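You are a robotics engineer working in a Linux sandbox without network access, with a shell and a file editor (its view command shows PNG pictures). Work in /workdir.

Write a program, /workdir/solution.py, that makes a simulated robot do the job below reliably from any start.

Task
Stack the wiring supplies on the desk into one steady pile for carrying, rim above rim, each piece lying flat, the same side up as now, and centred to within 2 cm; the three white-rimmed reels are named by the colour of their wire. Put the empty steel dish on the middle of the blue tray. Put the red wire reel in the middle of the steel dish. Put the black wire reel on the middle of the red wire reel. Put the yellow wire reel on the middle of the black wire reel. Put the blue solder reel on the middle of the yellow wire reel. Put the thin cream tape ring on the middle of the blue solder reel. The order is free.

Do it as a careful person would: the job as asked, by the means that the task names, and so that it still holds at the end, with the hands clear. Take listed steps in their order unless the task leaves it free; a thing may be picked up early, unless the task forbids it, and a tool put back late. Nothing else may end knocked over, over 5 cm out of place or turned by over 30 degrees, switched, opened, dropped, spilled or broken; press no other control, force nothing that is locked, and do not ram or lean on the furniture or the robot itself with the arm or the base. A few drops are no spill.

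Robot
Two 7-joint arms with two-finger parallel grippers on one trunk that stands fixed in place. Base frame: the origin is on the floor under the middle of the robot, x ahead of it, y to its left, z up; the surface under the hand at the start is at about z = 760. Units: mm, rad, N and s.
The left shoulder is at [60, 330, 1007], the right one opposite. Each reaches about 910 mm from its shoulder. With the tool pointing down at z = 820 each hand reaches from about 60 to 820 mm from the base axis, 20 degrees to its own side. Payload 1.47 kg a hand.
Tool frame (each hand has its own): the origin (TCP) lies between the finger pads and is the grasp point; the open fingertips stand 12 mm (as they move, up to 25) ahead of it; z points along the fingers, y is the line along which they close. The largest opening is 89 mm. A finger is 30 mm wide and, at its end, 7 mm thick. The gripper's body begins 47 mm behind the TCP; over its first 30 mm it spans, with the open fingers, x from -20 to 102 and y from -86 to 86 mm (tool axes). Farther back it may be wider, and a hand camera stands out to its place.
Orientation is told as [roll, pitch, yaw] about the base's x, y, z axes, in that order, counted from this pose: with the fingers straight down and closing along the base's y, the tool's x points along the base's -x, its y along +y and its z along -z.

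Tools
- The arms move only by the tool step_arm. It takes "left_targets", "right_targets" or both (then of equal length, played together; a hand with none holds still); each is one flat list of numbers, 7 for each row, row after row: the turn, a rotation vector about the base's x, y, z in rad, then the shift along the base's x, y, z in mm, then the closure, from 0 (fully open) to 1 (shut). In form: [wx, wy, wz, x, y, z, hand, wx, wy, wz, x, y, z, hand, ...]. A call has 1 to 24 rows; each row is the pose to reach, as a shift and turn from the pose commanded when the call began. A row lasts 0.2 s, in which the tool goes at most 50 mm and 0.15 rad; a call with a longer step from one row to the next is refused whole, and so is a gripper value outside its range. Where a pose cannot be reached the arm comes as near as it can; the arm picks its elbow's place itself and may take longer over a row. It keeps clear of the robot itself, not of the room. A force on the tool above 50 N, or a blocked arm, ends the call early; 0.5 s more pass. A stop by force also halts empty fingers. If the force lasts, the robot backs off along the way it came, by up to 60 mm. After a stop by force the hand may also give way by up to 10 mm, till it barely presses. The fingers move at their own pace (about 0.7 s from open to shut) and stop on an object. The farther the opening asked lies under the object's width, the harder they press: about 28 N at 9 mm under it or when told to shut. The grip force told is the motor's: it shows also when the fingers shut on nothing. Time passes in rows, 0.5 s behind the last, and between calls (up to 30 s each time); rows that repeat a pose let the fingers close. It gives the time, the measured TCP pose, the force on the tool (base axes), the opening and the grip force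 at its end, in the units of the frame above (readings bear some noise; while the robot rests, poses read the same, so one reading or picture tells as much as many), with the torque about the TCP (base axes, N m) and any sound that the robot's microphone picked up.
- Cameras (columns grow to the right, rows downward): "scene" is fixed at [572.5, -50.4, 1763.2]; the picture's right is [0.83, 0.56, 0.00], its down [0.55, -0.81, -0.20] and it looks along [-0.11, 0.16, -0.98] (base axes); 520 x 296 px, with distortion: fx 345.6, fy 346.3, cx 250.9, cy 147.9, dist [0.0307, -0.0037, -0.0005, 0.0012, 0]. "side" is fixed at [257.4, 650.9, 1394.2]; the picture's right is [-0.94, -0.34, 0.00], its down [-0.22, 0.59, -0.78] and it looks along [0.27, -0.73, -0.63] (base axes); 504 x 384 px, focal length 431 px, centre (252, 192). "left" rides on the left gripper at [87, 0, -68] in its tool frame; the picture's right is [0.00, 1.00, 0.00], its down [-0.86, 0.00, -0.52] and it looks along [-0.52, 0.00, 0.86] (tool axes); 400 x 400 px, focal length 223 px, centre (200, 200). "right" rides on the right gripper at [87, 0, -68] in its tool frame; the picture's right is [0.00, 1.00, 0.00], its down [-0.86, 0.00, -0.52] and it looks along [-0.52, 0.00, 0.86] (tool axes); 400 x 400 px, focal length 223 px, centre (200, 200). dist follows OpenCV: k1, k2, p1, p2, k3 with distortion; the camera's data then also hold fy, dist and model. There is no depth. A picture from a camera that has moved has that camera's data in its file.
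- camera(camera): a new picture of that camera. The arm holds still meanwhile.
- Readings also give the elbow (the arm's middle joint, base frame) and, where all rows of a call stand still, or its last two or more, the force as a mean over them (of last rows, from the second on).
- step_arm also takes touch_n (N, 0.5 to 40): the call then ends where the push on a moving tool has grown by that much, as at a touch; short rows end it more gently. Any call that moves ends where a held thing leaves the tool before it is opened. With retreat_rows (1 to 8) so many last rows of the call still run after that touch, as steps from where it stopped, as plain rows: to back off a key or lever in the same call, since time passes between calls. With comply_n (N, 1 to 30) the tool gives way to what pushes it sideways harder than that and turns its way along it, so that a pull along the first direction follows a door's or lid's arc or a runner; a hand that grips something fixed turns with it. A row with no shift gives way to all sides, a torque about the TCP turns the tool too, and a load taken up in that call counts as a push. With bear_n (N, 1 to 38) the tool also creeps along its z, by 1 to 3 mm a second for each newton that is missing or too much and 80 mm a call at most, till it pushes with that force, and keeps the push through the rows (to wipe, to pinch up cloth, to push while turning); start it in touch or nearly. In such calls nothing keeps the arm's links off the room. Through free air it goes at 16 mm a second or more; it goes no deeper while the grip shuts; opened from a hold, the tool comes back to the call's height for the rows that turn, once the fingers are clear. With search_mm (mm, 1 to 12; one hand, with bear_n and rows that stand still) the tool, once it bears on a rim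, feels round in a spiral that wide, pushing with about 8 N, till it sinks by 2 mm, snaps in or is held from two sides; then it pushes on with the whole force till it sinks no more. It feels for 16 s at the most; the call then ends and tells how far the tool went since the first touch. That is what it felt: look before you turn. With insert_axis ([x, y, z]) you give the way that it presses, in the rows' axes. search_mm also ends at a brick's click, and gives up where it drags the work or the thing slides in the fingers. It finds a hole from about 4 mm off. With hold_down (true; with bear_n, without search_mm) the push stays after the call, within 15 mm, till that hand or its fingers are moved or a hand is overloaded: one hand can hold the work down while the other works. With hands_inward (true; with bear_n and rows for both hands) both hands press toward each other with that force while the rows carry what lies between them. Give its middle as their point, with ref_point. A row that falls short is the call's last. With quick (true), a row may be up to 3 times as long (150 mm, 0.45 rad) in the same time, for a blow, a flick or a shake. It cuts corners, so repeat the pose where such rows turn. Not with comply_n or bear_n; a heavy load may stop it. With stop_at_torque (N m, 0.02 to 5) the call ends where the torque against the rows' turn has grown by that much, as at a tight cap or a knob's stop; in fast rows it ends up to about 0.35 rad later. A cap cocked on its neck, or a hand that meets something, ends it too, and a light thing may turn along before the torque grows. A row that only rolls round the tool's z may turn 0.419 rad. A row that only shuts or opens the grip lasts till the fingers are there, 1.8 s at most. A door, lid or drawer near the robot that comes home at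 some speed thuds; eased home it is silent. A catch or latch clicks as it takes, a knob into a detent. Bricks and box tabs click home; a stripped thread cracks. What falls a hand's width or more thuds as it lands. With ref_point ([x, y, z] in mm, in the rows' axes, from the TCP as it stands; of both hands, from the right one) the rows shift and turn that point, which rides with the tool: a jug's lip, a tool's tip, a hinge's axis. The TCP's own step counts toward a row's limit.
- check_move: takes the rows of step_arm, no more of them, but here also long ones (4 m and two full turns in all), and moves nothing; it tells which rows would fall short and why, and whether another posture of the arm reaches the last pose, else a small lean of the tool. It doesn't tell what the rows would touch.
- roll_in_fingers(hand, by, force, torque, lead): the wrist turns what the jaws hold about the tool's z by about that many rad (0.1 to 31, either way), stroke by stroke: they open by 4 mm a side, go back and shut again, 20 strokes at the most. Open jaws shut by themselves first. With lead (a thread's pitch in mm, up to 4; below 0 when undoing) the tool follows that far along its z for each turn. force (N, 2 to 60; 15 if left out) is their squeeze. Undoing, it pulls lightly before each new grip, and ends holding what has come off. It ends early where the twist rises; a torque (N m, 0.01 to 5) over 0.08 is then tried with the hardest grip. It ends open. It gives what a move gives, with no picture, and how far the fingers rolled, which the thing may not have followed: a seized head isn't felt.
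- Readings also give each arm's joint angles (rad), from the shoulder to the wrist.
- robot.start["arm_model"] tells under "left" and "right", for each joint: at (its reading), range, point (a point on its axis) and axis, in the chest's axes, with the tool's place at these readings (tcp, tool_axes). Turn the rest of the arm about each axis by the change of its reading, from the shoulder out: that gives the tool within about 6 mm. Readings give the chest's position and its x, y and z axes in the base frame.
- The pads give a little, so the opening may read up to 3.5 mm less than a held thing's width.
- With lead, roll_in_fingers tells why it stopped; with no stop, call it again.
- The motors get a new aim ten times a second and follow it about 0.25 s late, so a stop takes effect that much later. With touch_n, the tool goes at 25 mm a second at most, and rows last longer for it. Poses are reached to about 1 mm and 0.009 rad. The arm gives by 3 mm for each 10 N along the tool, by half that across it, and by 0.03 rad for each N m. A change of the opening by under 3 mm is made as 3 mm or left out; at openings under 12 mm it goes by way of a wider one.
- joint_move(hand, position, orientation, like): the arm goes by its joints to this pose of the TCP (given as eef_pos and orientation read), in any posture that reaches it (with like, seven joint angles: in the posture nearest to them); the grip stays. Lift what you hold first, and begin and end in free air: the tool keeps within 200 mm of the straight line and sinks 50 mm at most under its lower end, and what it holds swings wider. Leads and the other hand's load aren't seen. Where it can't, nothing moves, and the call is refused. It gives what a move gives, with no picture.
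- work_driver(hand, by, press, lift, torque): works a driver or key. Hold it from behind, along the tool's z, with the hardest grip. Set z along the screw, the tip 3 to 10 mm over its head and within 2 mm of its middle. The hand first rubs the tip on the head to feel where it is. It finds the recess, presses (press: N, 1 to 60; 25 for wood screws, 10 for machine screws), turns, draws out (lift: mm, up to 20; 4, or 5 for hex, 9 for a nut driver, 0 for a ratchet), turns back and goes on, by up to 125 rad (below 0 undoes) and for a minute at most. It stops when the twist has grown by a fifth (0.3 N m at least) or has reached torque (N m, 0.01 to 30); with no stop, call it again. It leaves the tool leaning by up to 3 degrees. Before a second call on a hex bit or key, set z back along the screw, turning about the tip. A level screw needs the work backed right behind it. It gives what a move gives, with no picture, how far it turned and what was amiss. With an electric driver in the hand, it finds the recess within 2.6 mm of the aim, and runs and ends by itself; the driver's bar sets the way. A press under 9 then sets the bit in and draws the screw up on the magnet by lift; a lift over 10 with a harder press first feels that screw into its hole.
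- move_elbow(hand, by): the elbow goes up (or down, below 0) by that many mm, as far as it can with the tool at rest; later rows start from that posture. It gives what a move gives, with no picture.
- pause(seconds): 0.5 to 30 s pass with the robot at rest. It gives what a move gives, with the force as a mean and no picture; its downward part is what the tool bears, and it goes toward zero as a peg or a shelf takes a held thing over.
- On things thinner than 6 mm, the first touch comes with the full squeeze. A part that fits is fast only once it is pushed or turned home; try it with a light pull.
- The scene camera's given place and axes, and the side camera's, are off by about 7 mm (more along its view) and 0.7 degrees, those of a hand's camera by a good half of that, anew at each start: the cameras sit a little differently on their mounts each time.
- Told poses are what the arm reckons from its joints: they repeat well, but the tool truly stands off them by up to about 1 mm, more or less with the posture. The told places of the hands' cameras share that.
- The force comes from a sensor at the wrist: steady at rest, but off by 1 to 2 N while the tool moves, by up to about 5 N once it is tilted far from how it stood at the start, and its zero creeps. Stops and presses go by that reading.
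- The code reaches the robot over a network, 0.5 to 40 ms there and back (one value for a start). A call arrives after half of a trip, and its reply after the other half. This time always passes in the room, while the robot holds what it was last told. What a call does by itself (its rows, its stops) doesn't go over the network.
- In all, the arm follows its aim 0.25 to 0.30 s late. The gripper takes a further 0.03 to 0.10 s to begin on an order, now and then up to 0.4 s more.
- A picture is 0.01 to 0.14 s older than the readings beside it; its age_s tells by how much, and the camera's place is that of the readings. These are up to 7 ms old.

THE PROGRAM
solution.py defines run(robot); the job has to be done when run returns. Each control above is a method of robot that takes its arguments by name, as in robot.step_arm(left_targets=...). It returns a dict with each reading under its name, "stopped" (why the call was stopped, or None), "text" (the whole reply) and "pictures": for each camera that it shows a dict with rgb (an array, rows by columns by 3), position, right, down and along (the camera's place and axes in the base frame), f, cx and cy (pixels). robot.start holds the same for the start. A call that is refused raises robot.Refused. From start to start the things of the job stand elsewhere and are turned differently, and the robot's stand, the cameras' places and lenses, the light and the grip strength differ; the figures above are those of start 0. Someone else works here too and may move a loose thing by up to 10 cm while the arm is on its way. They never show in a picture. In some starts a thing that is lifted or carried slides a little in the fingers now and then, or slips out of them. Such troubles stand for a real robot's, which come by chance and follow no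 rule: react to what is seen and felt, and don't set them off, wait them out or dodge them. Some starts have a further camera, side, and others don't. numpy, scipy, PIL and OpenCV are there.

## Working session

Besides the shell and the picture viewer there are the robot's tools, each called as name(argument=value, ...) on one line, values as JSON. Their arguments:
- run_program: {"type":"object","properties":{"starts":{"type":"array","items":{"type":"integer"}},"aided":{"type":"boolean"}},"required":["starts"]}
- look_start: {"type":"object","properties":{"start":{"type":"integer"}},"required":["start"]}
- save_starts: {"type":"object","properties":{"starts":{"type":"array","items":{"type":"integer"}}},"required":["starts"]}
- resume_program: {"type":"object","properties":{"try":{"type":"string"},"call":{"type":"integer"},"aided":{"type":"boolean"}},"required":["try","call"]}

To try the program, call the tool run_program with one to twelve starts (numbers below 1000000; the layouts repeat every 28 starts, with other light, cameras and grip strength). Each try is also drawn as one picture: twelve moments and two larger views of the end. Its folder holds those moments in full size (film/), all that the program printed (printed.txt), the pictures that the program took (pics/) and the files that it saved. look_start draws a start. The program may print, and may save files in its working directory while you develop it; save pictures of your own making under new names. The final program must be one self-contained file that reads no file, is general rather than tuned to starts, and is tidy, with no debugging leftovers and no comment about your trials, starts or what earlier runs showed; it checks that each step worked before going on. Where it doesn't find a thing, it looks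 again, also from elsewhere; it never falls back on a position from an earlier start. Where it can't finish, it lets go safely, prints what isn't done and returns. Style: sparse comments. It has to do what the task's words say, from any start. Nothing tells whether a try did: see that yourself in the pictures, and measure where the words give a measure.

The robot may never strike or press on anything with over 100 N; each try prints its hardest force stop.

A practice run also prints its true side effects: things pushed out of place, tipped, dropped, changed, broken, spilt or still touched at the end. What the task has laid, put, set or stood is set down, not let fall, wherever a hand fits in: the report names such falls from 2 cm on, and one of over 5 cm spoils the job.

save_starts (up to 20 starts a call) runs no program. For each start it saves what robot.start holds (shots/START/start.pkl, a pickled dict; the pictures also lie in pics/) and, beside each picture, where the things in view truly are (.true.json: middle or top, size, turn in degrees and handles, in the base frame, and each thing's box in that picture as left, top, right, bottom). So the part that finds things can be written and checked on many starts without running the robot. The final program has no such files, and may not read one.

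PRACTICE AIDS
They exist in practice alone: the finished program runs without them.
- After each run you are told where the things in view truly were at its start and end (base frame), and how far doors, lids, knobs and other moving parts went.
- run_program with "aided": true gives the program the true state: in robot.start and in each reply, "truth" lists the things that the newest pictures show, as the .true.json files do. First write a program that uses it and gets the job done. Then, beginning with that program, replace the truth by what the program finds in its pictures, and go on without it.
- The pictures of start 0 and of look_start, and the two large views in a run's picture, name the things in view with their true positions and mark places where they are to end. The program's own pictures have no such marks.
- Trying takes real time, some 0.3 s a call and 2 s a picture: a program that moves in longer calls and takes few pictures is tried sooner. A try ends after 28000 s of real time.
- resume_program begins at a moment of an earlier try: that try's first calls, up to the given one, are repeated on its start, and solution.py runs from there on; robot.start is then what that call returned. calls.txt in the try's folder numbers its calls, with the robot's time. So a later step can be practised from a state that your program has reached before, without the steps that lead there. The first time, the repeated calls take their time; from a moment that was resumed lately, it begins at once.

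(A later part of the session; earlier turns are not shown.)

```bash
cd /workdir; cat dev/p5.py; cat dev/dbg.py
```

```text
# ---------------------------------------------------------------- the job

# Camera stations of the left hand, mirrored for the right; the sweep's views overlap for stereo.
STATIONS = [(330, 140, 1000, 10, 0, 0), (500, 130, 980, 10, 0, 0), (460, -40, 920, 10, 0, 0),
            (520, -100, 920, 90, 0, 0), (560, 0, 940, 180, 0, 0)]
SWEEP = [(635 + 55 * (i % 2), 48 * i - 10, 985, 12, 12, 0) for i in range(7)]
PARKS = [(280, 290, 1080, 20, 0, 0), (280, 400, 1080, 40, 0, 0), (280, 530, 1080, 60, 0, 0)]
OFF_CENTRE = 11.0
UNSURVEYED = np.array(list(product(range(200, 900, 10), (-430, 430), range(880, 960, 10))), float)


class Job:
    def __init__(self, robot):
        self.hands = [Hand(robot, "right"), Hand(robot, "left")]
        self.loose, self.pile, self.last_seen = {}, [], {}
        self.standing, self.lying = UNSURVEYED, np.zeros((0, 3))
        self.pile_in_doubt = False

    def run(self):
        """Build the pile, taking up again after each setback; tells whether it stands."""
        setbacks, poses = 0, None
        while setbacks < 25:
            try:
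                if self.step():
                    return True
            except Setback as setback:
                print("Setback:", setback)
                before, poses = poses, np.array([hand.pose for hand in self.hands])
                setbacks += 6 if np.array_equal(before, poses) else 1
                if isinstance(setback, Slip):
                    self.last_seen[setback.piece], self.pile_in_doubt = setback.place, True
        return False

    def step(self):
        carrier = next((hand for hand in self.hands if hand.load), None)
        if self.hands[0].mount is None:
            self.first_survey()
        elif not self.pile:
            self.pile = [self.loose.pop(TRAY, None) or self.search(TRAY)]
            self.loose.pop(TRAY, None)
            self.pile_in_doubt = True
        elif self.pile_in_doubt:
            self.recount(carrier)
        elif len(self.pile) == len(ORDER):
            self.recount()
            return len(self.pile) == len(ORDER)
        elif not carrier:
            self.pick(ORDER[len(self.pile)])
        elif carrier.load.piece is ORDER[len(self.pile)]:
            self.stack(carrier)
        else:
            self.set_aside(carrier)
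        return False

    def obstacles(self, without=()):
        things = [seen for seen in [*self.loose.values(), *self.pile] if seen.piece not in without]
        return Obstacles(self.standing, *[seen.surface() for seen in things])

    def floor(self):
        return Floor(self.obstacles().tree.data, self.lying)

    def go(self, hand, goal, opening=None):
        other = next(other for other in self.hands if other is not hand)
        parks = mirrored(PARKS, other)
        free = [park for park in parks if gap(park, goal) > 270] or parks[-1:]
        if all(np.linalg.norm(other.pose - park) > 10 for park in free):
            self.travel(other, free[0])
        self.travel(hand, goal, opening)

    def travel(self, hand, goal, opening=None):
        if opening is not None and opening < hand.asked:
            hand.set_opening(opening)
        obstacles, floor = self.obstacles(), self.floor()
        waypoints, paces = hand.route(goal, obstacles, floor), (14.0, 25.0 if hand.load else 40.0, 14.0)
        if waypoints is None:
            open_air = np.r_[360, 240 * hand.side, 1040, goal[3:]]
            waypoints = hand.route(open_air, obstacles, floor)
            if waypoints is not None:
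                hand.move(*waypoints, open_air, paces=paces)
                waypoints = hand.route(goal, obstacles, floor)
        if waypoints is None:
            raise Setback(f"no clear way for the {hand.name} hand")
        hand.move(*waypoints, goal, paces=paces)
        if opening is not None:
            hand.set_opening(opening)

    # looking

    def tour(self, hand):
        views = []
        for pose in mirrored(STATIONS + SWEEP, hand):
            pose[2] = max([pose[2]] + [seen.top[2] + 70 for seen in self.pile])
            self.go(hand, pose, WIDEST)
            views.append(hand.look())
        return views

    def first_survey(self):
        tours = [self.tour(hand) for hand in self.hands]
        for hand, views, mount in zip(self.hands, tours, solve_mounts(tours)):
            hand.mount = mount
            for view in views:
                view.calibrate(mount)
        self.loose = identify(sum(tours, []), ORDER)
        sweeps = [views[len(STATIONS):] for views in tours]
        self.standing = np.vstack([UNSURVEYED, standing_things(sweeps, self.loose.values())])
        self.lying = lying_things(sum(tours, []), self.loose.values(), self.standing)

    def look_at(self, point, height, hand=None, unlike=()):
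        """A view of a point from another side than the given views; None if there is no room for one."""
        options = []
        for each, aside in product([hand] if hand else self.hands, (0, 0.45, -0.45) if unlike else (0,)):
            poses = look_poses(point, height, each.attitudes(each.pose[4:5] if each.load else (0, 15, 30)), aside)
            for view in unlike:
                poses = poses[gap(poses[:, :3] + attitude(poses) @ CAMERA, view.position) > 0.4 * height]
            options.append((each, poses))
        choice = choose(options, WIDEST, self.obstacles())
        if choice.room < TIGHT:
            return None
        self.go(choice.hand, choice.pose, None if choice.hand.load else WIDEST)
        return choice.hand.look()

    def hide_pile(self, view):
        for seen in self.pile[1:]:
            view.hide(seen.surface())
        return view

    def recognise(self, piece, views, sightings):
        """The first of these sightings that is the piece; other reels that turn up are noted."""
        for seen in sightings:
            if any(np.linalg.norm(seen.top - other.top) < 22 for other in self.pile if other.piece.kind == piece.kind):
                continue
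            colour = wire_colour(views, seen) if piece in WIRE else None
            name = min(WIRE, key=lambda reel: colour_misfit(reel, colour))
            if colour_misfit(name, colour) > 0.14:
                if all(gap(seen.top, other.top) > 25 for other in self.loose.values()):
                    return seen
            elif name is piece:
                return seen
            elif name not in ORDER[:len(self.pile)]:
                self.loose[name] = Sighting(name, seen.top, seen.axes)
        return None

    def search(self, piece):
        """Look for a piece round where it last was, from several sides, and then all over the desk."""
        place, views, seen = self.last_seen.pop(piece, None), [], None
        while place is not None and not seen and len(views) < 3:
            view = self.look_at(at(place, DESK), 260, unlike=views)
            if not view:
                break
            for other in views if piece is not TRAY else ():
                seen = seen or self.recognise(piece, [other, view], detect_anyhow([other, view], piece, place, 160))
            views.append(view)
        for view in map(self.hide_pile, views):
            seen = seen or self.recognise(piece, [view], detect(view, piece, DESK + piece.height, place, 250))
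        if seen:
            self.loose[piece] = seen
        else:
            views = [self.hide_pile(view) for hand in self.hands for view in self.tour(hand)]
            self.loose.update(identify(views, ORDER[len(self.pile):]))
        if piece not in self.loose:
            raise Setback(f"the {piece.name} is not to be seen")
        return self.loose[piece]

    def recount(self, hand=None):
        """Look at the pile from above to see where it stands and how far it is built."""
        place = self.pile[0].top
        view = self.look_at(at(place, self.pile[-1].top[2]), 220, hand)
        if not view:
            raise Setback("there is no room to look at the pile")
        unmasked = view.open
        for count in range(min(len(self.pile) + 1, len(ORDER)), 0, -1):
            piece, view.open = ORDER[count - 1], unmasked
            for top in detect(view, piece, PILED_TOP[piece], place, 150, 0.4 if piece is TRAY else 0.55):
                view.open = unmasked.copy()
                for lower in ORDER[1:count]:
                    view.hide(Sighting(lower, at(top.top, PILED_TOP[lower])).surface())
                for tray in detect(view, TRAY, PILED_TOP[TRAY], top.top, 36, 0.3):
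                    if gap(top.top, tray.top) > OFF_CENTRE:
                        self.loose[piece], count = top, count - 1
                    self.last_seen.update({seen.piece: place for seen in self.pile[count:]})
                    self.pile = [tray] + [Sighting(p, at(tray.top, PILED_TOP[p])) for p in ORDER[1:count]]
                    self.loose = {p: seen for p, seen in self.loose.items() if p not in ORDER[:count]}
                    self.pile_in_doubt = False
                    return
        self.last_seen.update({seen.piece: place for seen in self.pile})
        self.pile = []
        raise Setback("the tray is not where it was")

    # picking up

    def plan_grasp(self, seen):
        piece = seen.piece
        under = [other for other in self.pile
                 if gap(other.top, seen.top) < piece.radius + other.piece.radius and other.top[2] < seen.top[2] + 3]
        hard = self.obstacles([piece] + [other.piece for other in under])
        soft = Obstacles(self.lying, *[other.surface() for other in under])
        leans = (0, 10, 15, 20, 25, 30, 35, 40, -10, -20, -30)
        pile = at(self.pile[0].top, DESK + 150)
        hands = [hand for hand in self.hands if hand.stretch(np.r_[pile, 0, 0, 0]) < REACH]
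        options = [(hand, grasp_poses(seen, hand.attitudes(leans))) for hand in hands]
        way_in = np.outer([0, 0.5, 1], (piece.bite + 20) * seen.axes[:, 2])
        return choose(options, min(WIDEST, 2 * piece.radius + 16), hard, soft, way_in)

    def pick(self, piece):
        seen = self.loose.get(piece) or self.search(piece)
        hand, grasp, room = self.plan_grasp(seen)
        if room < TIGHT + 3 and piece is TAPE and self.draw_out(seen):
            return
        if room < TIGHT:
            self.last_seen[piece] = self.loose.pop(piece).top
            raise Setback(f"there is no room to take the {piece.name}")
        axis = seen.axes[:, 2]
        self.go(hand, shifted(grasp, (piece.bite + 20) * axis), 2 * piece.radius + 16)
        self.last_seen[piece] = self.loose.pop(piece).top
        view = hand.look()
        if seen.tilt:
            fresh = next(iter(convincing([view], [refine([view], seen)], seen.top, 8, 0.5, 0.4)), None)
        else:
            fresh = self.recognise(piece, [view], detect(view, piece, seen.top[2], seen.top, 120))
        if not fresh or gap(fresh.top, seen.top) > 8:
            self.loose.update({piece: fresh} if fresh else {})
            raise Setback(f"the {piece.name} is not where it was")
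        grasp = shifted(grasp, fresh.top - seen.top)
        hand.move(shifted(grasp, (piece.bite + 8) * axis))
        if piece is TAPE:
            reached = self.skim(hand, grasp, tip_reach(2 * piece.radius) - tip_reach(hand.opening))
        else:
            reached = not hand.feel(grasp, force=4.0, pace=4.0) or (hand.pose - grasp)[:3] @ axis < piece.bite - 3.5
        if reached:
            hand.set_opening(2 * piece.radius - 10)
            if hand.holds(piece):
                hand.load = fresh.in_hand(hand.pose)
                hand.load.top[1] = 0.0
                hand.rise(8)
                return
        else:
            self.lying = np.vstack([self.lying, fingertips(hand.pose, hand.opening)])
        hand.set_opening(2 * piece.radius + 16)
        hand.move(shifted(grasp, (piece.bite + 20) * axis))
        raise Setback(f"the fingers missed the {piece.name}")

    @staticmethod
    def skim(hand, pose, allowance=0.0):
        """Feel for the surface under a pose that is just above it, and back off; tells whether it was there."""
        hand.feel(shifted(pose, -(4 + allowance) * UP), pace=1.5)
        if hand.pose[2] > pose[2] + 1.5 - allowance:
            return False
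        hand.move(np.r_[pose[:2], hand.pose[2] + allowance + 0.5, pose[3:]])
        return True

    def plan_pull(self, ring):
        """The hand and its poses for the widest way along which a fingertip can slide a ring into the open."""
        hard, shape = self.obstacles([TAPE]), hand_points(0, 11)
        floor = Obstacles(hard.tree.data, self.lying)
        tilts = [sign * tilt for sign in (1, -1) for tilt in range(15, 41, 5)]
        tweaks = np.vstack([np.zeros(6), np.eye(6)[3:] * 2.5, np.eye(6)[3:] * -2.5])

        def ranked(hand, place, attitudes):
            hooks = hook_poses(place, attitudes[np.abs(attitudes[:, 4:]).min(1) >= 15])
            hooks = hooks[np.isfinite(hand.awkwardness(hooks))]
            room = np.minimum(hard.clearance(shape, hooks), hard.clearance(shape, withdrawn(hooks, 8)))
            return [(room[i], hooks[i]) for i in np.argsort(0.2 * hand.awkwardness(hooks) - room)]

        @lru_cache(None)
        def in_the_open(pull):
            grasp = self.plan_grasp(Sighting(TAPE, ring.top + pull))
            return grasp.room > AMPLE - 5 and grasp.pose[4] < 28

        starts = [(hand, room, hook) for hand in self.hands
                  for room, hook in ranked(hand, ring.top, hand.attitudes(tilts, tilts))[:6]]
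        queue = sorted((-min(room, 12), 0, i, (0, 0, 0), room, [hook]) for i, (_, room, hook) in enumerate(starts))
        tried = {(i, (0, 0, 0)) for i in range(len(starts))}
        while queue and -queue[0][0] > 3 and len(tried) < 1500:
            narrowest, cost, i, pull, room, way = heappop(queue)
            hand = starts[i][0]
            if room > AMPLE - 5 and in_the_open(pull):
                return hand, np.array(way)
            for x, y in product((0, -15, 15), repeat=2):
                further = (pull[0] + x, pull[1] + y, 0)
                if (i, further) in tried or len(way) > 1 and floor.distance(ring.top + further) < TAPE.radius + 4:
                    continue
                tried.add((i, further))
                for room, hook in ranked(hand, ring.top + further, way[-1] + tweaks)[:1]:
                    heappush(queue, (max(narrowest, -room), cost + np.hypot(x, y) / room, i, further, room, way + [hook]))
        return None, None

    def draw_out(self, ring):
        """Slide a hemmed-in ring along the desk, with a fingertip in its hole; tells whether there was a way."""
        hand, way = self.plan_pull(ring)
        if not hand:
            return False
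        way_in = withdrawn(way[::-1], 8)
        self.go(hand, way_in[0], 0)
        self.last_seen[TAPE] = self.loose.pop(TAPE).top
        if not hand.feel(*way_in[1:], withdrawn(way[0], 2), force=4.0, pace=5.0) and self.skim(hand, way[0]):
            hand.feel(*shifted(way[1:], (hand.pose[2] - way[0, 2]) * UP), force=6.0, pace=5.0)
            self.last_seen[TAPE] = at(ring.top + hand.pose[:3] - way[0, :3], ring.top[2])
        hand.move(*way_in[np.argmin(gap(way_in, withdrawn(hand.pose, 8)))::-1], paces=(8.0,))
        return True

    # setting down

    def plan_setting(self, hand, spot, under=()):
        poses = np.array([setting_pose(hand.load, spot, pose) for pose in hand.attitudes(hand.pose[4:5])])
        hard, soft = self.obstacles([seen.piece for seen in under]), Obstacles(*[seen.surface() for seen in under])
        choice = choose([(hand, poses)], min(WIDEST, hand.opening + 16), hard, soft, np.outer([0, 25, 50], UP))
        if choice.room < TIGHT:
            raise Setback(f"there is no room to set down the {hand.load.piece.name}")
        return choice.pose

    @staticmethod
    def lower(hand, spot, rim):
        """From above, set the load on the spot, which may lie sunk under a rim at that height, and let go."""
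        piece, above = hand.load.piece, at(spot, rim + 10)
        over = setting_pose(hand.load, above, hand.pose)
        hand.move(np.r_[over[:2], max(over[2], hand.pose[2]), over[3:]], over, paces=(22.0, 12.0))
        hand.look()
        over = setting_pose(hand.load, above, hand.pose)
        if np.linalg.norm(over - hand.pose) > 1.5:
            hand.move(over)
        touched = hand.feel(shifted(over, spot - above - 7 * UP))
        # Fingers round a reel in the dish meet the dish's rim just before the reel meets its floor.
        if not touched or hand.load.in_room(hand.pose).foot[2] - spot[2] > (12 if piece is RED else 6):
            hand.move(shifted(over, 15 * UP))
            raise Setback(f"the {piece.name} didn't come to rest where it should")
        hand.rise(0.7)
        hand.let_go()
        hand.rise(piece.bite + 25)

    def plan_lookout(self, hand, over, support):
        """A pose beside the pile, with bare desk under the load if possible, from which the camera sees the support."""
        view, rim = hand.look(), outline(support.piece)[0]
        shifts = np.vstack([circle(radius, 24) + rise * UP for radius in range(50, 131, 10) for rise in (0, 20, 45, 80)])
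        poses = shifted([over] * len(shifts), shifts)
        shown = np.array([view.visible(support.in_hand(pose).in_room(view.pose).world(rim)).mean() for pose in poses])
        cost = 0.4 * np.linalg.norm(shifts, axis=1) + 0.3 * shifts[:, 2] + 0.03 * gap(poses, hand.pose)
        cost += 50 * self.floor().hazard(hand.load.piece, hand.load.in_room(over).top + shifts)
        cost += 500 * np.maximum(0, (0.55 if support.piece is TRAY else 0.7) - shown) + hand.awkwardness(poses)
        hard, shape = self.obstacles([seen.piece for seen in self.pile]), hand.shape()
        for i in np.argsort(cost)[:200]:
            if cost[i] < np.inf and hard.clearance(shape, between(poses[i], over, 20)).min() > TIGHT + 5:
                return poses[i]
        raise Setback("there is no way to the pile")

    def stack(self, hand):
        piece, support = hand.load.piece, self.pile[-1]
        sunk = (support.piece.height - support.piece.seat) * UP
        pose = self.plan_setting(hand, support.top - sunk, self.pile)
        self.go(hand, self.plan_lookout(hand, shifted(pose, sunk + 10 * UP), support))
        self.pile_in_doubt = True
        found = detect(hand.look(), support.piece, support.top[2], support.top, 12, 0.4)
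        if not found:
            raise Setback(f"the {support.piece.name} is not where it was")
        support = self.pile[-1] = found[0]
        self.last_seen[piece] = support.top
        self.lower(hand, support.top - sunk, support.top[2])

        view = hand.look()
        for level in detect(view, piece, PILED_TOP[piece], support.top, 45):
            seen = level if piece is TAPE else refine([view], level, free=True)
            if gap(level.top, support.top) < OFF_CENTRE and seen.tilt < 7 and abs(seen.top[2] - level.top[2]) < 7:
                self.pile.append(level)
                self.pile_in_doubt = False
                return
            self.loose[piece] = seen
            break
        raise Setback(f"the {piece.name} doesn't lie flat on the middle of the {support.piece.name}")

    def set_aside(self, hand):
        piece = hand.load.piece
        spots = level_grid([480, 0], DESK, 200, 25).reshape(-1, 3)
        room = Obstacles(self.obstacles().tree.data, self.lying).distance(spots + 10 * UP, 90)
        spot = spots[np.argmax(room - 0.05 * gap(spots, hand.pose))]
        self.go(hand, shifted(self.plan_setting(hand, spot), 45 * UP))
        self.last_seen[piece] = spot
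        self.lower(hand, spot, DESK + 25)
        self.loose[piece] = Sighting(piece, spot + piece.height * UP)

    def finish(self):
        """Put down whatever is still held, and take the hands out of the way."""
        for hand, attempt in product(self.hands, range(3)):
            try:
                if hand.load:
                    self.set_aside(hand)
                if hand.pose[2] < PARKS[-1][2] - 10:
                    self.travel(hand, mirrored(PARKS, hand)[0])
            except Setback as setback:
                print("Setback:", setback)


def mirrored(poses, hand):
    return np.array(poses, float) * [1, hand.side, 1, hand.side, 1, 1]


def run(robot):
    job = Job(robot)
    done = job.run()
    job.finish()
    if done:
        print("The pile is complete.")
    else:
        print("Not done: not on the pile are the", ", ".join(piece.name for piece in ORDER[max(1, len(job.pile)):]))


# ---- debug harness
import pickle as _pk, time as _tm, traceback as _tb, builtins as _bi
_LOG=[]; _EV=[]
def print(*a):
    _EV.append('[%d t%.0f] '%(len(_LOG),_Rec.clock)+' '.join(map(str,a))); len(_EV)>1 and _EV[-1]==_EV[-2] or _bi.print(_EV[-1][:170])
def _note(*a): _EV.append('[%d t%.0f] '%(len(_LOG),_Rec.clock)+' '.join(map(str,a)))
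class _Rec:
    clock=0
    def __init__(s,r): s.r=r; s.start=r.start
    def __getattr__(s,n):
        def f(**k):
            x=getattr(s.r,n)(**k); _LOG.append((n,k,x)); _Rec.clock=x.get('clock',_Rec.clock)
            if x.get('stopped'): _note('   stop:',x['stopped'][:150])
            return x
        return f
def _wrap(cls,name,show=None):
    f=getattr(cls,name)
    def g(s,*a,**k):
        t=_tm.process_time(); r=f(s,*a,**k)
        _note(name,show(s,a,r) if show else '','cpu%.1f'%(_tm.process_time()-t)); return r
    setattr(cls,name,g)
_r=lambda v:np.round(v,1).tolist()
_VIEWS=[]
_wrap(Job,'first_survey',lambda s,a,r:([_r(np.r_[h.mount[:3],h.mount[3:]*1e3]) for h in s.hands],{p.name:_r(v.top[:2]) for p,v in s.loose.items()}))
_wrap(Job,'plan_grasp',lambda s,a,r:(a[0].piece.name,r.hand and r.hand.name,r.hand and _r(r.pose),_r(r.room)))
_wrap(Job,'plan_setting',lambda s,a,r:_r(r))
_wrap(Job,'recount',lambda s,a,r:(len(s.pile),_r(s.pile[0].top),_r(s.pile[-1].top)))
_wrap(Job,'recognise',lambda s,a,r:(a[0].name,len(a[1]),r and (_r(r.top),_r(r.tilt),_r(r.quality*100),_r(r.shown*100))))
_wrap(Job,'pick',lambda s,a,r:(a[0].name,[(h.opening,_r(h.pose)) for h in s.hands if h.load]))
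_wrap(Job,'stack',lambda s,a,r:(s.pile[-1].piece.name,_r(s.pile[-2].top),_r(s.pile[-1].top)))
_wrap(Job,'plan_lookout',lambda s,a,r:(_r(r[:3]-a[1][:3]),'hazard',_r(s.floor().hazard(a[0].load.piece,a[0].load.in_room(r).top))))
_wrap(Job,'draw_out',lambda s,a,r:r)
_wrap(Hand,'measure_load',lambda s,a,r:(_r(s.load.top),'tilt',_r(s.load.in_room(s.pose).tilt)))
_wrap(Hand,'feel',lambda s,a,r:(r,'goal',_r(a[-1]),'short',_r(s.pose[:3]-a[-1][:3])))
_wrap(Hand,'route',lambda s,a,r:'NONE' if r is None else (s.name,[np.round(p).astype(int).tolist() for p in (r[0][:3],r[1][:3],a[0])]) if s.mount is not None else '')
_look=Hand.look
def _lk(s):
    import sys
    v=_look(s); _VIEWS.append((len(_LOG)-1,sys._getframe(1).f_code.co_name,s.name,s.pose,s.opening)); return v
Hand.look=_lk
_run=run
def run(robot):
    t=_tm.time()
    try: _run(_Rec(robot))
    except Exception: _bi.print(_tb.format_exc()[-900:])
    finally:
        _bi.print('calls',len(_LOG),'pics',len(_VIEWS),'cpu %.0f wall %.0f'%(_tm.process_time(),_tm.time()-t))
        open('events.txt','w').write('\n'.join(e for e in _EV if 'route  ' not in e)+'\n'); _pk.dump((robot.start,_LOG,_VIEWS),open('log.pkl','wb'))
```

run_program(starts=[29,53,18,39])

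```text
start 29: the program ran to its end; ended at 2450 s after 1343 calls; force stops 0; side effects: wire reel tipped; picture: runs/011_start29/film.png
truly, at the start (base frame, mm): steel dish middle [403.0, 223.0, 776.0], turned 172.0 degrees; parts tray middle [363.0, -223.0, 770.0], turned 67.0 degrees; wire reel middle [604.0, -1.0, 776.0], turned -167.0 degrees; wire reel middle [510.0, -190.0, 776.0], turned 90.0 degrees; wire reel middle [597.0, -160.0, 776.0], turned -91.0 degrees; solder reel middle [337.0, -48.0, 773.0], turned -1.0 degrees; tape roll middle [837.0, 282.0, 762.0], turned -17.0 degrees; charging lead middle [517.0, 281.0, 762.0]; charging lead plug middle [598.0, 236.0, 763.0], turned -82.0 degrees; screen wipe middle [625.0, 150.0, 763.0], its own corners [[649.0, 134.0, 762.0], [646.0, 169.0, 762.0], [601.0, 166.0, 767.0], [605.0, 131.0, 771.0]], 100% lying open; screen wipe middle [628.0, 129.0, 762.0], its own corners [[668.0, 123.0, 760.0], [620.0, 168.0, 761.0], [590.0, 134.0, 771.0], [636.0, 89.0, 762.0]], 100% lying open; screen wipe middle [651.0, 121.0, 761.0], its own corners [[689.0, 108.0, 761.0], [678.0, 151.0, 760.0], [614.0, 134.0, 765.0], [625.0, 91.0, 763.0]], 100% lying open; microfibre cloth middle [447.0, -418.0, 761.0], its own corners [[548.0, -498.0, 761.0], [529.0, -322.0, 761.0], [352.0, -340.0, 761.0], [371.0, -516.0, 761.0]], 100% lying open; lens film card middle [621.0, 330.0, 761.0], turned 75.0 degrees; lens protector pack middle [718.0, 254.0, 807.0], turned 105.0 degrees; screen protector sleeve middle [606.0, 375.0, 763.0], turned 85.0 degrees
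truly, at the end (base frame, mm): steel dish middle [362.0, -223.0, 780.0], turned 132.0 degrees; parts tray middle [363.0, -223.0, 770.0], turned 67.0 degrees; wire reel middle [362.0, -223.0, 784.0], turned 173.0 degrees; wire reel middle [475.0, -201.0, 792.0], turned -133.0 degrees; wire reel middle [597.0, -160.0, 776.0], turned -91.0 degrees; solder reel middle [337.0, -48.0, 773.0], turned -1.0 degrees; tape roll middle [837.0, 282.0, 762.0], turned -17.0 degrees; microfibre cloth middle [447.0, -418.0, 761.0], its own corners [[548.0, -498.0, 761.0], [529.0, -322.0, 761.0], [352.0, -340.0, 761.0], [371.0, -516.0, 761.0]], 100% lying open; charging lead middle [517.0, 281.0, 762.0]; video signal meter middle [540.0, 570.0, 992.0], turned 85.0 degrees; channel dial middle [565.0, 586.0, 985.0], turned to 0.0 degrees (shut 0.0, open 180.0)
truly, parts that move: channel dial turns from 0 (shut) to 180 (open) degrees: 0 at the start, 0 to 0 on the way, 0 at the end; flight stack case lid turns from 0 (shut) to 170 (open) degrees: -0 at the start, -0 to -0 on the way, -0 at the end; first drone motor bell turns from 0 (shut) to 360 (open) degrees: -0 at the start, -0 to -0 on the way, -0 at the end; second drone motor bell turns from 0 (shut) to 360 (open) degrees: 0 at the start, 0 to 0 on the way, 0 at the end
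[114 t227] Setback: the black wire reel didn't come to rest where it should
[116 t230] Setback: the black wire reel slipped out of the fingers
[176 t332] Setback: the black wire reel is not to be seen
[233 t444] Setback: the black wire reel is not where it was
[291 t545] Setback: the black wire reel is not to be seen
[343 t638] Setback: the black wire reel is not to be seen
[395 t731] Setback: the black wire reel is not to be seen
[447 t825] Setback: the black wire reel is not to be seen
[499 t918] Setback: the black wire reel is not to be seen
[551 t1012] Setback: the black wire reel is not to be seen
[603 t1105] Setback: the black wire reel is not to be seen
[655 t1198] Setback: the black wire reel is not to be seen
[707 t1292] Setback: the black wire reel is not to be seen
[759 t1385] Setback: the black wire reel is not to be seen
[811 t1479] Setback: the black wire reel is not to be seen
[868 t1590] Setback: the black wire reel is not where it was
[926 t1691] Setback: the black wire reel is not to be seen
[978 t1785] Setback: the black wire reel is not to be seen
[1030 t1879] Setback: the black wire reel is not to be seen
[1082 t1973] Setback: the black wire reel is not to be seen
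[1134 t2067] Setback: the black wire reel is not to be seen
[1186 t2162] Setback: the black wire reel is not to be seen
[1238 t2255] Setback: the black wire reel is not to be seen
[1290 t2348] Setback: the black wire reel is not to be seen
[1342 t2442] Setback: the black wire reel is not to be seen
[1343 t2450] Not done: not on the pile are the black wire reel, yellow wire reel, blue solder reel, tape ring
calls 1343 pics 603 cpu 164 wall 1523

start 53: the program ran to its end; ended at 446 s after 208 calls; force stops 0; side effects: none; picture: runs/011_start53/film.png
truly, at the start (base frame, mm): steel dish middle [534.0, 134.0, 776.0], turned 95.0 degrees; parts tray middle [490.0, -70.0, 770.0], turned 90.0 degrees; wire reel middle [614.0, -15.0, 776.0], turned -51.0 degrees; wire reel middle [424.0, -220.0, 776.0], turned -162.0 degrees; wire reel middle [647.0, -154.0, 776.0], turned -20.0 degrees; solder reel middle [392.0, -111.0, 773.0], turned 167.0 degrees; tape roll middle [844.0, 192.0, 762.0], turned -158.0 degrees; charging lead middle [517.0, 231.0, 762.0]; microfibre cloth middle [447.0, -468.0, 761.0], its own corners [[548.0, -548.0, 761.0], [529.0, -372.0, 761.0], [352.0, -390.0, 761.0], [371.0, -566.0, 761.0]], 100% lying open; charging lead plug middle [598.0, 186.0, 763.0], turned -82.0 degrees; screen wipe middle [625.0, 100.0, 763.0], its own corners [[649.0, 84.0, 762.0], [646.0, 119.0, 762.0], [601.0, 116.0, 767.0], [605.0, 81.0, 771.0]], 100% lying open; screen wipe middle [628.0, 79.0, 762.0], its own corners [[668.0, 73.0, 760.0], [620.0, 118.0, 761.0], [590.0, 84.0, 771.0], [636.0, 39.0, 762.0]], 100% lying open; screen wipe middle [651.0, 71.0, 761.0], its own corners [[689.0, 58.0, 761.0], [678.0, 101.0, 760.0], [614.0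, 84.0, 765.0], [625.0, 41.0, 763.0]], 100% lying open; lens protector pack middle [718.0, 204.0, 807.0], turned 105.0 degrees; lens film card middle [621.0, 280.0, 761.0], turned 75.0 degrees; screen wipe middle [649.0, -466.0, 761.0], its own corners [[675.0, -467.0, 763.0], [666.0, -447.0, 763.0], [624.0, -466.0, 761.0], [633.0, -486.0, 761.0]], 100% lying open
truly, at the end (base frame, mm): steel dish middle [492.0, -67.0, 780.0], turned 75.0 degrees; parts tray middle [490.0, -70.0, 770.0], turned 90.0 degrees; wire reel middle [491.0, -67.0, 784.0], turned -61.0 degrees; wire reel middle [491.0, -68.0, 816.0], turned -153.0 degrees; wire reel middle [491.0, -67.0, 848.0], turned -9.0 degrees; solder reel middle [491.0, -68.0, 877.0], turned 148.0 degrees; tape roll middle [484.0, -68.0, 892.0], turned 164.0 degrees; video signal meter middle [540.0, 520.0, 992.0], turned 85.0 degrees; channel dial middle [565.0, 536.0, 985.0], turned to 0.0 degrees (shut 0.0, open 180.0); charging lead middle [517.0, 231.0, 762.0]; microfibre cloth middle [447.0, -468.0, 761.0], its own corners [[548.0, -548.0, 761.0], [529.0, -372.0, 761.0], [352.0, -390.0, 761.0], [371.0, -566.0, 761.0]], 100% lying open
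truly, parts that move: channel dial turns from 0 (shut) to 180 (open) degrees: 0 at the start, 0 to 0 on the way, 0 at the end; flight stack case lid turns from 0 (shut) to 170 (open) degrees: -0 at the start, -0 to -0 on the way, -0 at the end; first drone motor bell turns from 0 (shut) to 360 (open) degrees: -0 at the start, -0 to -0 on the way, -0 at the end; second drone motor bell turns from 0 (shut) to 360 (open) degrees: 0 at the start, 0 to 0 on the way, 0 at the end
[200 t428] Setback: the tape ring doesn't lie flat on the middle of the blue solder reel
[208 t446] The pile is complete.
calls 208 pics 61 cpu 67 wall 344

start 18: the program ran to its end; ended at 388 s after 194 calls; force stops 0; side effects: none; picture: runs/011_start18/film.png
truly, at the start (base frame, mm): steel dish middle [474.0, 218.0, 776.0], turned -174.0 degrees; parts tray middle [492.0, -74.0, 770.0], turned 80.0 degrees; wire reel middle [605.0, -35.0, 776.0], turned -170.0 degrees; wire reel middle [423.0, -203.0, 776.0], turned -102.0 degrees; wire reel middle [610.0, -130.0, 776.0], turned 90.0 degrees; solder reel middle [364.0, -68.0, 773.0], turned 57.0 degrees; tape roll middle [836.0, 6.0, 762.0], turned -140.0 degrees; microfibre cloth middle [447.0, -418.0, 761.0], its own corners [[548.0, -498.0, 761.0], [529.0, -322.0, 761.0], [352.0, -340.0, 761.0], [371.0, -516.0, 761.0]], 100% lying open; charging lead middle [517.0, 281.0, 762.0]; charging lead plug middle [598.0, 236.0, 763.0], turned -82.0 degrees; screen wipe middle [625.0, 150.0, 763.0], its own corners [[649.0, 134.0, 762.0], [646.0, 169.0, 762.0], [601.0, 166.0, 767.0], [605.0, 131.0, 771.0]], 100% lying open; screen wipe middle [628.0, 129.0, 762.0], its own corners [[668.0, 123.0, 760.0], [620.0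, 168.0, 761.0], [590.0, 134.0, 771.0], [636.0, 89.0, 762.0]], 100% lying open; screen wipe middle [649.0, -416.0, 761.0], its own corners [[675.0, -417.0, 763.0], [666.0, -397.0, 763.0], [624.0, -416.0, 761.0], [633.0, -436.0, 761.0]], 100% lying open; screen wipe middle [651.0, 121.0, 761.0], its own corners [[689.0, 108.0, 761.0], [678.0, 151.0, 760.0], [614.0, 134.0, 765.0], [625.0, 91.0, 763.0]], 100% lying open; lens film card middle [621.0, 330.0, 761.0], turned 75.0 degrees; lens protector pack middle [718.0, 254.0, 807.0], turned 105.0 degrees
truly, at the end (base frame, mm): steel dish middle [490.0, -70.0, 780.0], turned 164.0 degrees; parts tray middle [492.0, -74.0, 770.0], turned 80.0 degrees; wire reel middle [490.0, -71.0, 784.0], turned 139.0 degrees; wire reel middle [490.0, -71.0, 816.0], turned -102.0 degrees; wire reel middle [490.0, -70.0, 848.0], turned 130.0 degrees; solder reel middle [491.0, -70.0, 877.0], turned 55.0 degrees; tape roll middle [490.0, -70.0, 892.0], turned -137.0 degrees; microfibre cloth middle [447.0, -418.0, 761.0], its own corners [[548.0, -498.0, 761.0], [529.0, -322.0, 761.0], [352.0, -340.0, 761.0], [371.0, -516.0, 761.0]], 100% lying open; charging lead middle [517.0, 281.0, 762.0]; video signal meter middle [540.0, 570.0, 992.0], turned 85.0 degrees; channel dial middle [565.0, 586.0, 985.0], turned to 0.0 degrees (shut 0.0, open 180.0)
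truly, parts that move: channel dial turns from 0 (shut) to 180 (open) degrees: 0 at the start, 0 to 0 on the way, 0 at the end; flight stack case lid turns from 0 (shut) to 170 (open) degrees: -0 at the start, -0 to -0 on the way, -0 at the end; first drone motor bell turns from 0 (shut) to 360 (open) degrees: -0 at the start, -0 to -0 on the way, -0 at the end; second drone motor bell turns from 0 (shut) to 360 (open) degrees: 0 at the start, 0 to 0 on the way, 0 at the end
[194 t388] The pile is complete.
calls 194 pics 58 cpu 42 wall 296

start 39: the program ran to its end; ended at 594 s after 220 calls; force stops 0; side effects: tape ring tipped; tape ring was dropped, not set down; picture: runs/011_start39/film.png
truly, at the start (base frame, mm): steel dish middle [474.0, 229.0, 776.0], turned 60.0 degrees; parts tray middle [339.0, -75.0, 770.0], turned 175.0 degrees; wire reel middle [620.0, 50.0, 776.0], turned 90.0 degrees; wire reel middle [414.0, -213.0, 776.0], turned 151.0 degrees; wire reel middle [618.0, -177.0, 776.0], turned 17.0 degrees; solder reel middle [333.0, 39.0, 773.0], turned -162.0 degrees; tape roll middle [828.0, 251.0, 762.0], turned 131.0 degrees; charging lead middle [517.0, 331.0, 762.0]; charging lead plug middle [598.0, 286.0, 763.0], turned -82.0 degrees; screen wipe middle [625.0, 200.0, 763.0], its own corners [[649.0, 184.0, 762.0], [646.0, 219.0, 762.0], [601.0, 216.0, 767.0], [605.0, 181.0, 771.0]], 100% lying open; screen wipe middle [628.0, 179.0, 762.0], its own corners [[668.0, 173.0, 760.0], [620.0, 218.0, 761.0], [590.0, 184.0, 771.0], [636.0, 139.0, 762.0]], 100% lying open; screen wipe middle [651.0, 171.0, 761.0], its own corners [[689.0, 158.0, 761.0], [678.0, 201.0, 760.0], [614.0, 184.0, 765.0], [625.0,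 141.0, 763.0]], 100% lying open; lens protector pack middle [718.0, 304.0, 807.0], turned 105.0 degrees; lens film card middle [621.0, 380.0, 761.0], turned 75.0 degrees; screen protector sleeve middle [606.0, 425.0, 763.0], turned 85.0 degrees; phone charger middle [734.0, 242.0, 770.0], turned 88.0 degrees
truly, at the end (base frame, mm): steel dish middle [339.0, -75.0, 780.0], turned 84.0 degrees; parts tray middle [339.0, -75.0, 770.0], turned 175.0 degrees; wire reel middle [339.0, -75.0, 784.0], turned 75.0 degrees; wire reel middle [339.0, -76.0, 816.0], turned 171.0 degrees; wire reel middle [339.0, -75.0, 848.0], turned 36.0 degrees; solder reel middle [339.0, -76.0, 877.0], turned 138.0 degrees; tape roll middle [378.0, -3.0, 762.0], turned 47.0 degrees; microfibre cloth middle [447.0, -368.0, 761.0], its own corners [[548.0, -448.0, 761.0], [529.0, -272.0, 761.0], [352.0, -290.0, 761.0], [371.0, -466.0, 761.0]], 100% lying open; charging lead middle [517.0, 331.0, 762.0]; video signal meter middle [540.0, 620.0, 992.0], turned 85.0 degrees
truly, parts that move: flight stack case lid turns from 0 (shut) to 170 (open) degrees: -0 at the start, -0 to -0 on the way, -0 at the end; first drone motor bell turns from 0 (shut) to 360 (open) degrees: -0 at the start, -0 to -0 on the way, -0 at the end; second drone motor bell turns from 0 (shut) to 360 (open) degrees: 0 at the start, 0 to 0 on the way, 0 at the end
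[198 t432] Setback: the tape ring slipped out of the fingers
[215 t498] Setback: the right hand didn't arrive (out of reach)
[216 t520] Setback: the right hand didn't arrive (out of reach)
[217 t542] Setback: the right hand didn't arrive (out of reach)
[218 t565] Setback: the right hand didn't arrive (out of reach)
[219 t589] Setback: the right hand didn't arrive (out of reach)
[220 t594] Not done: not on the pile are the tape ring
calls 220 pics 61 cpu 179 wall 505
```

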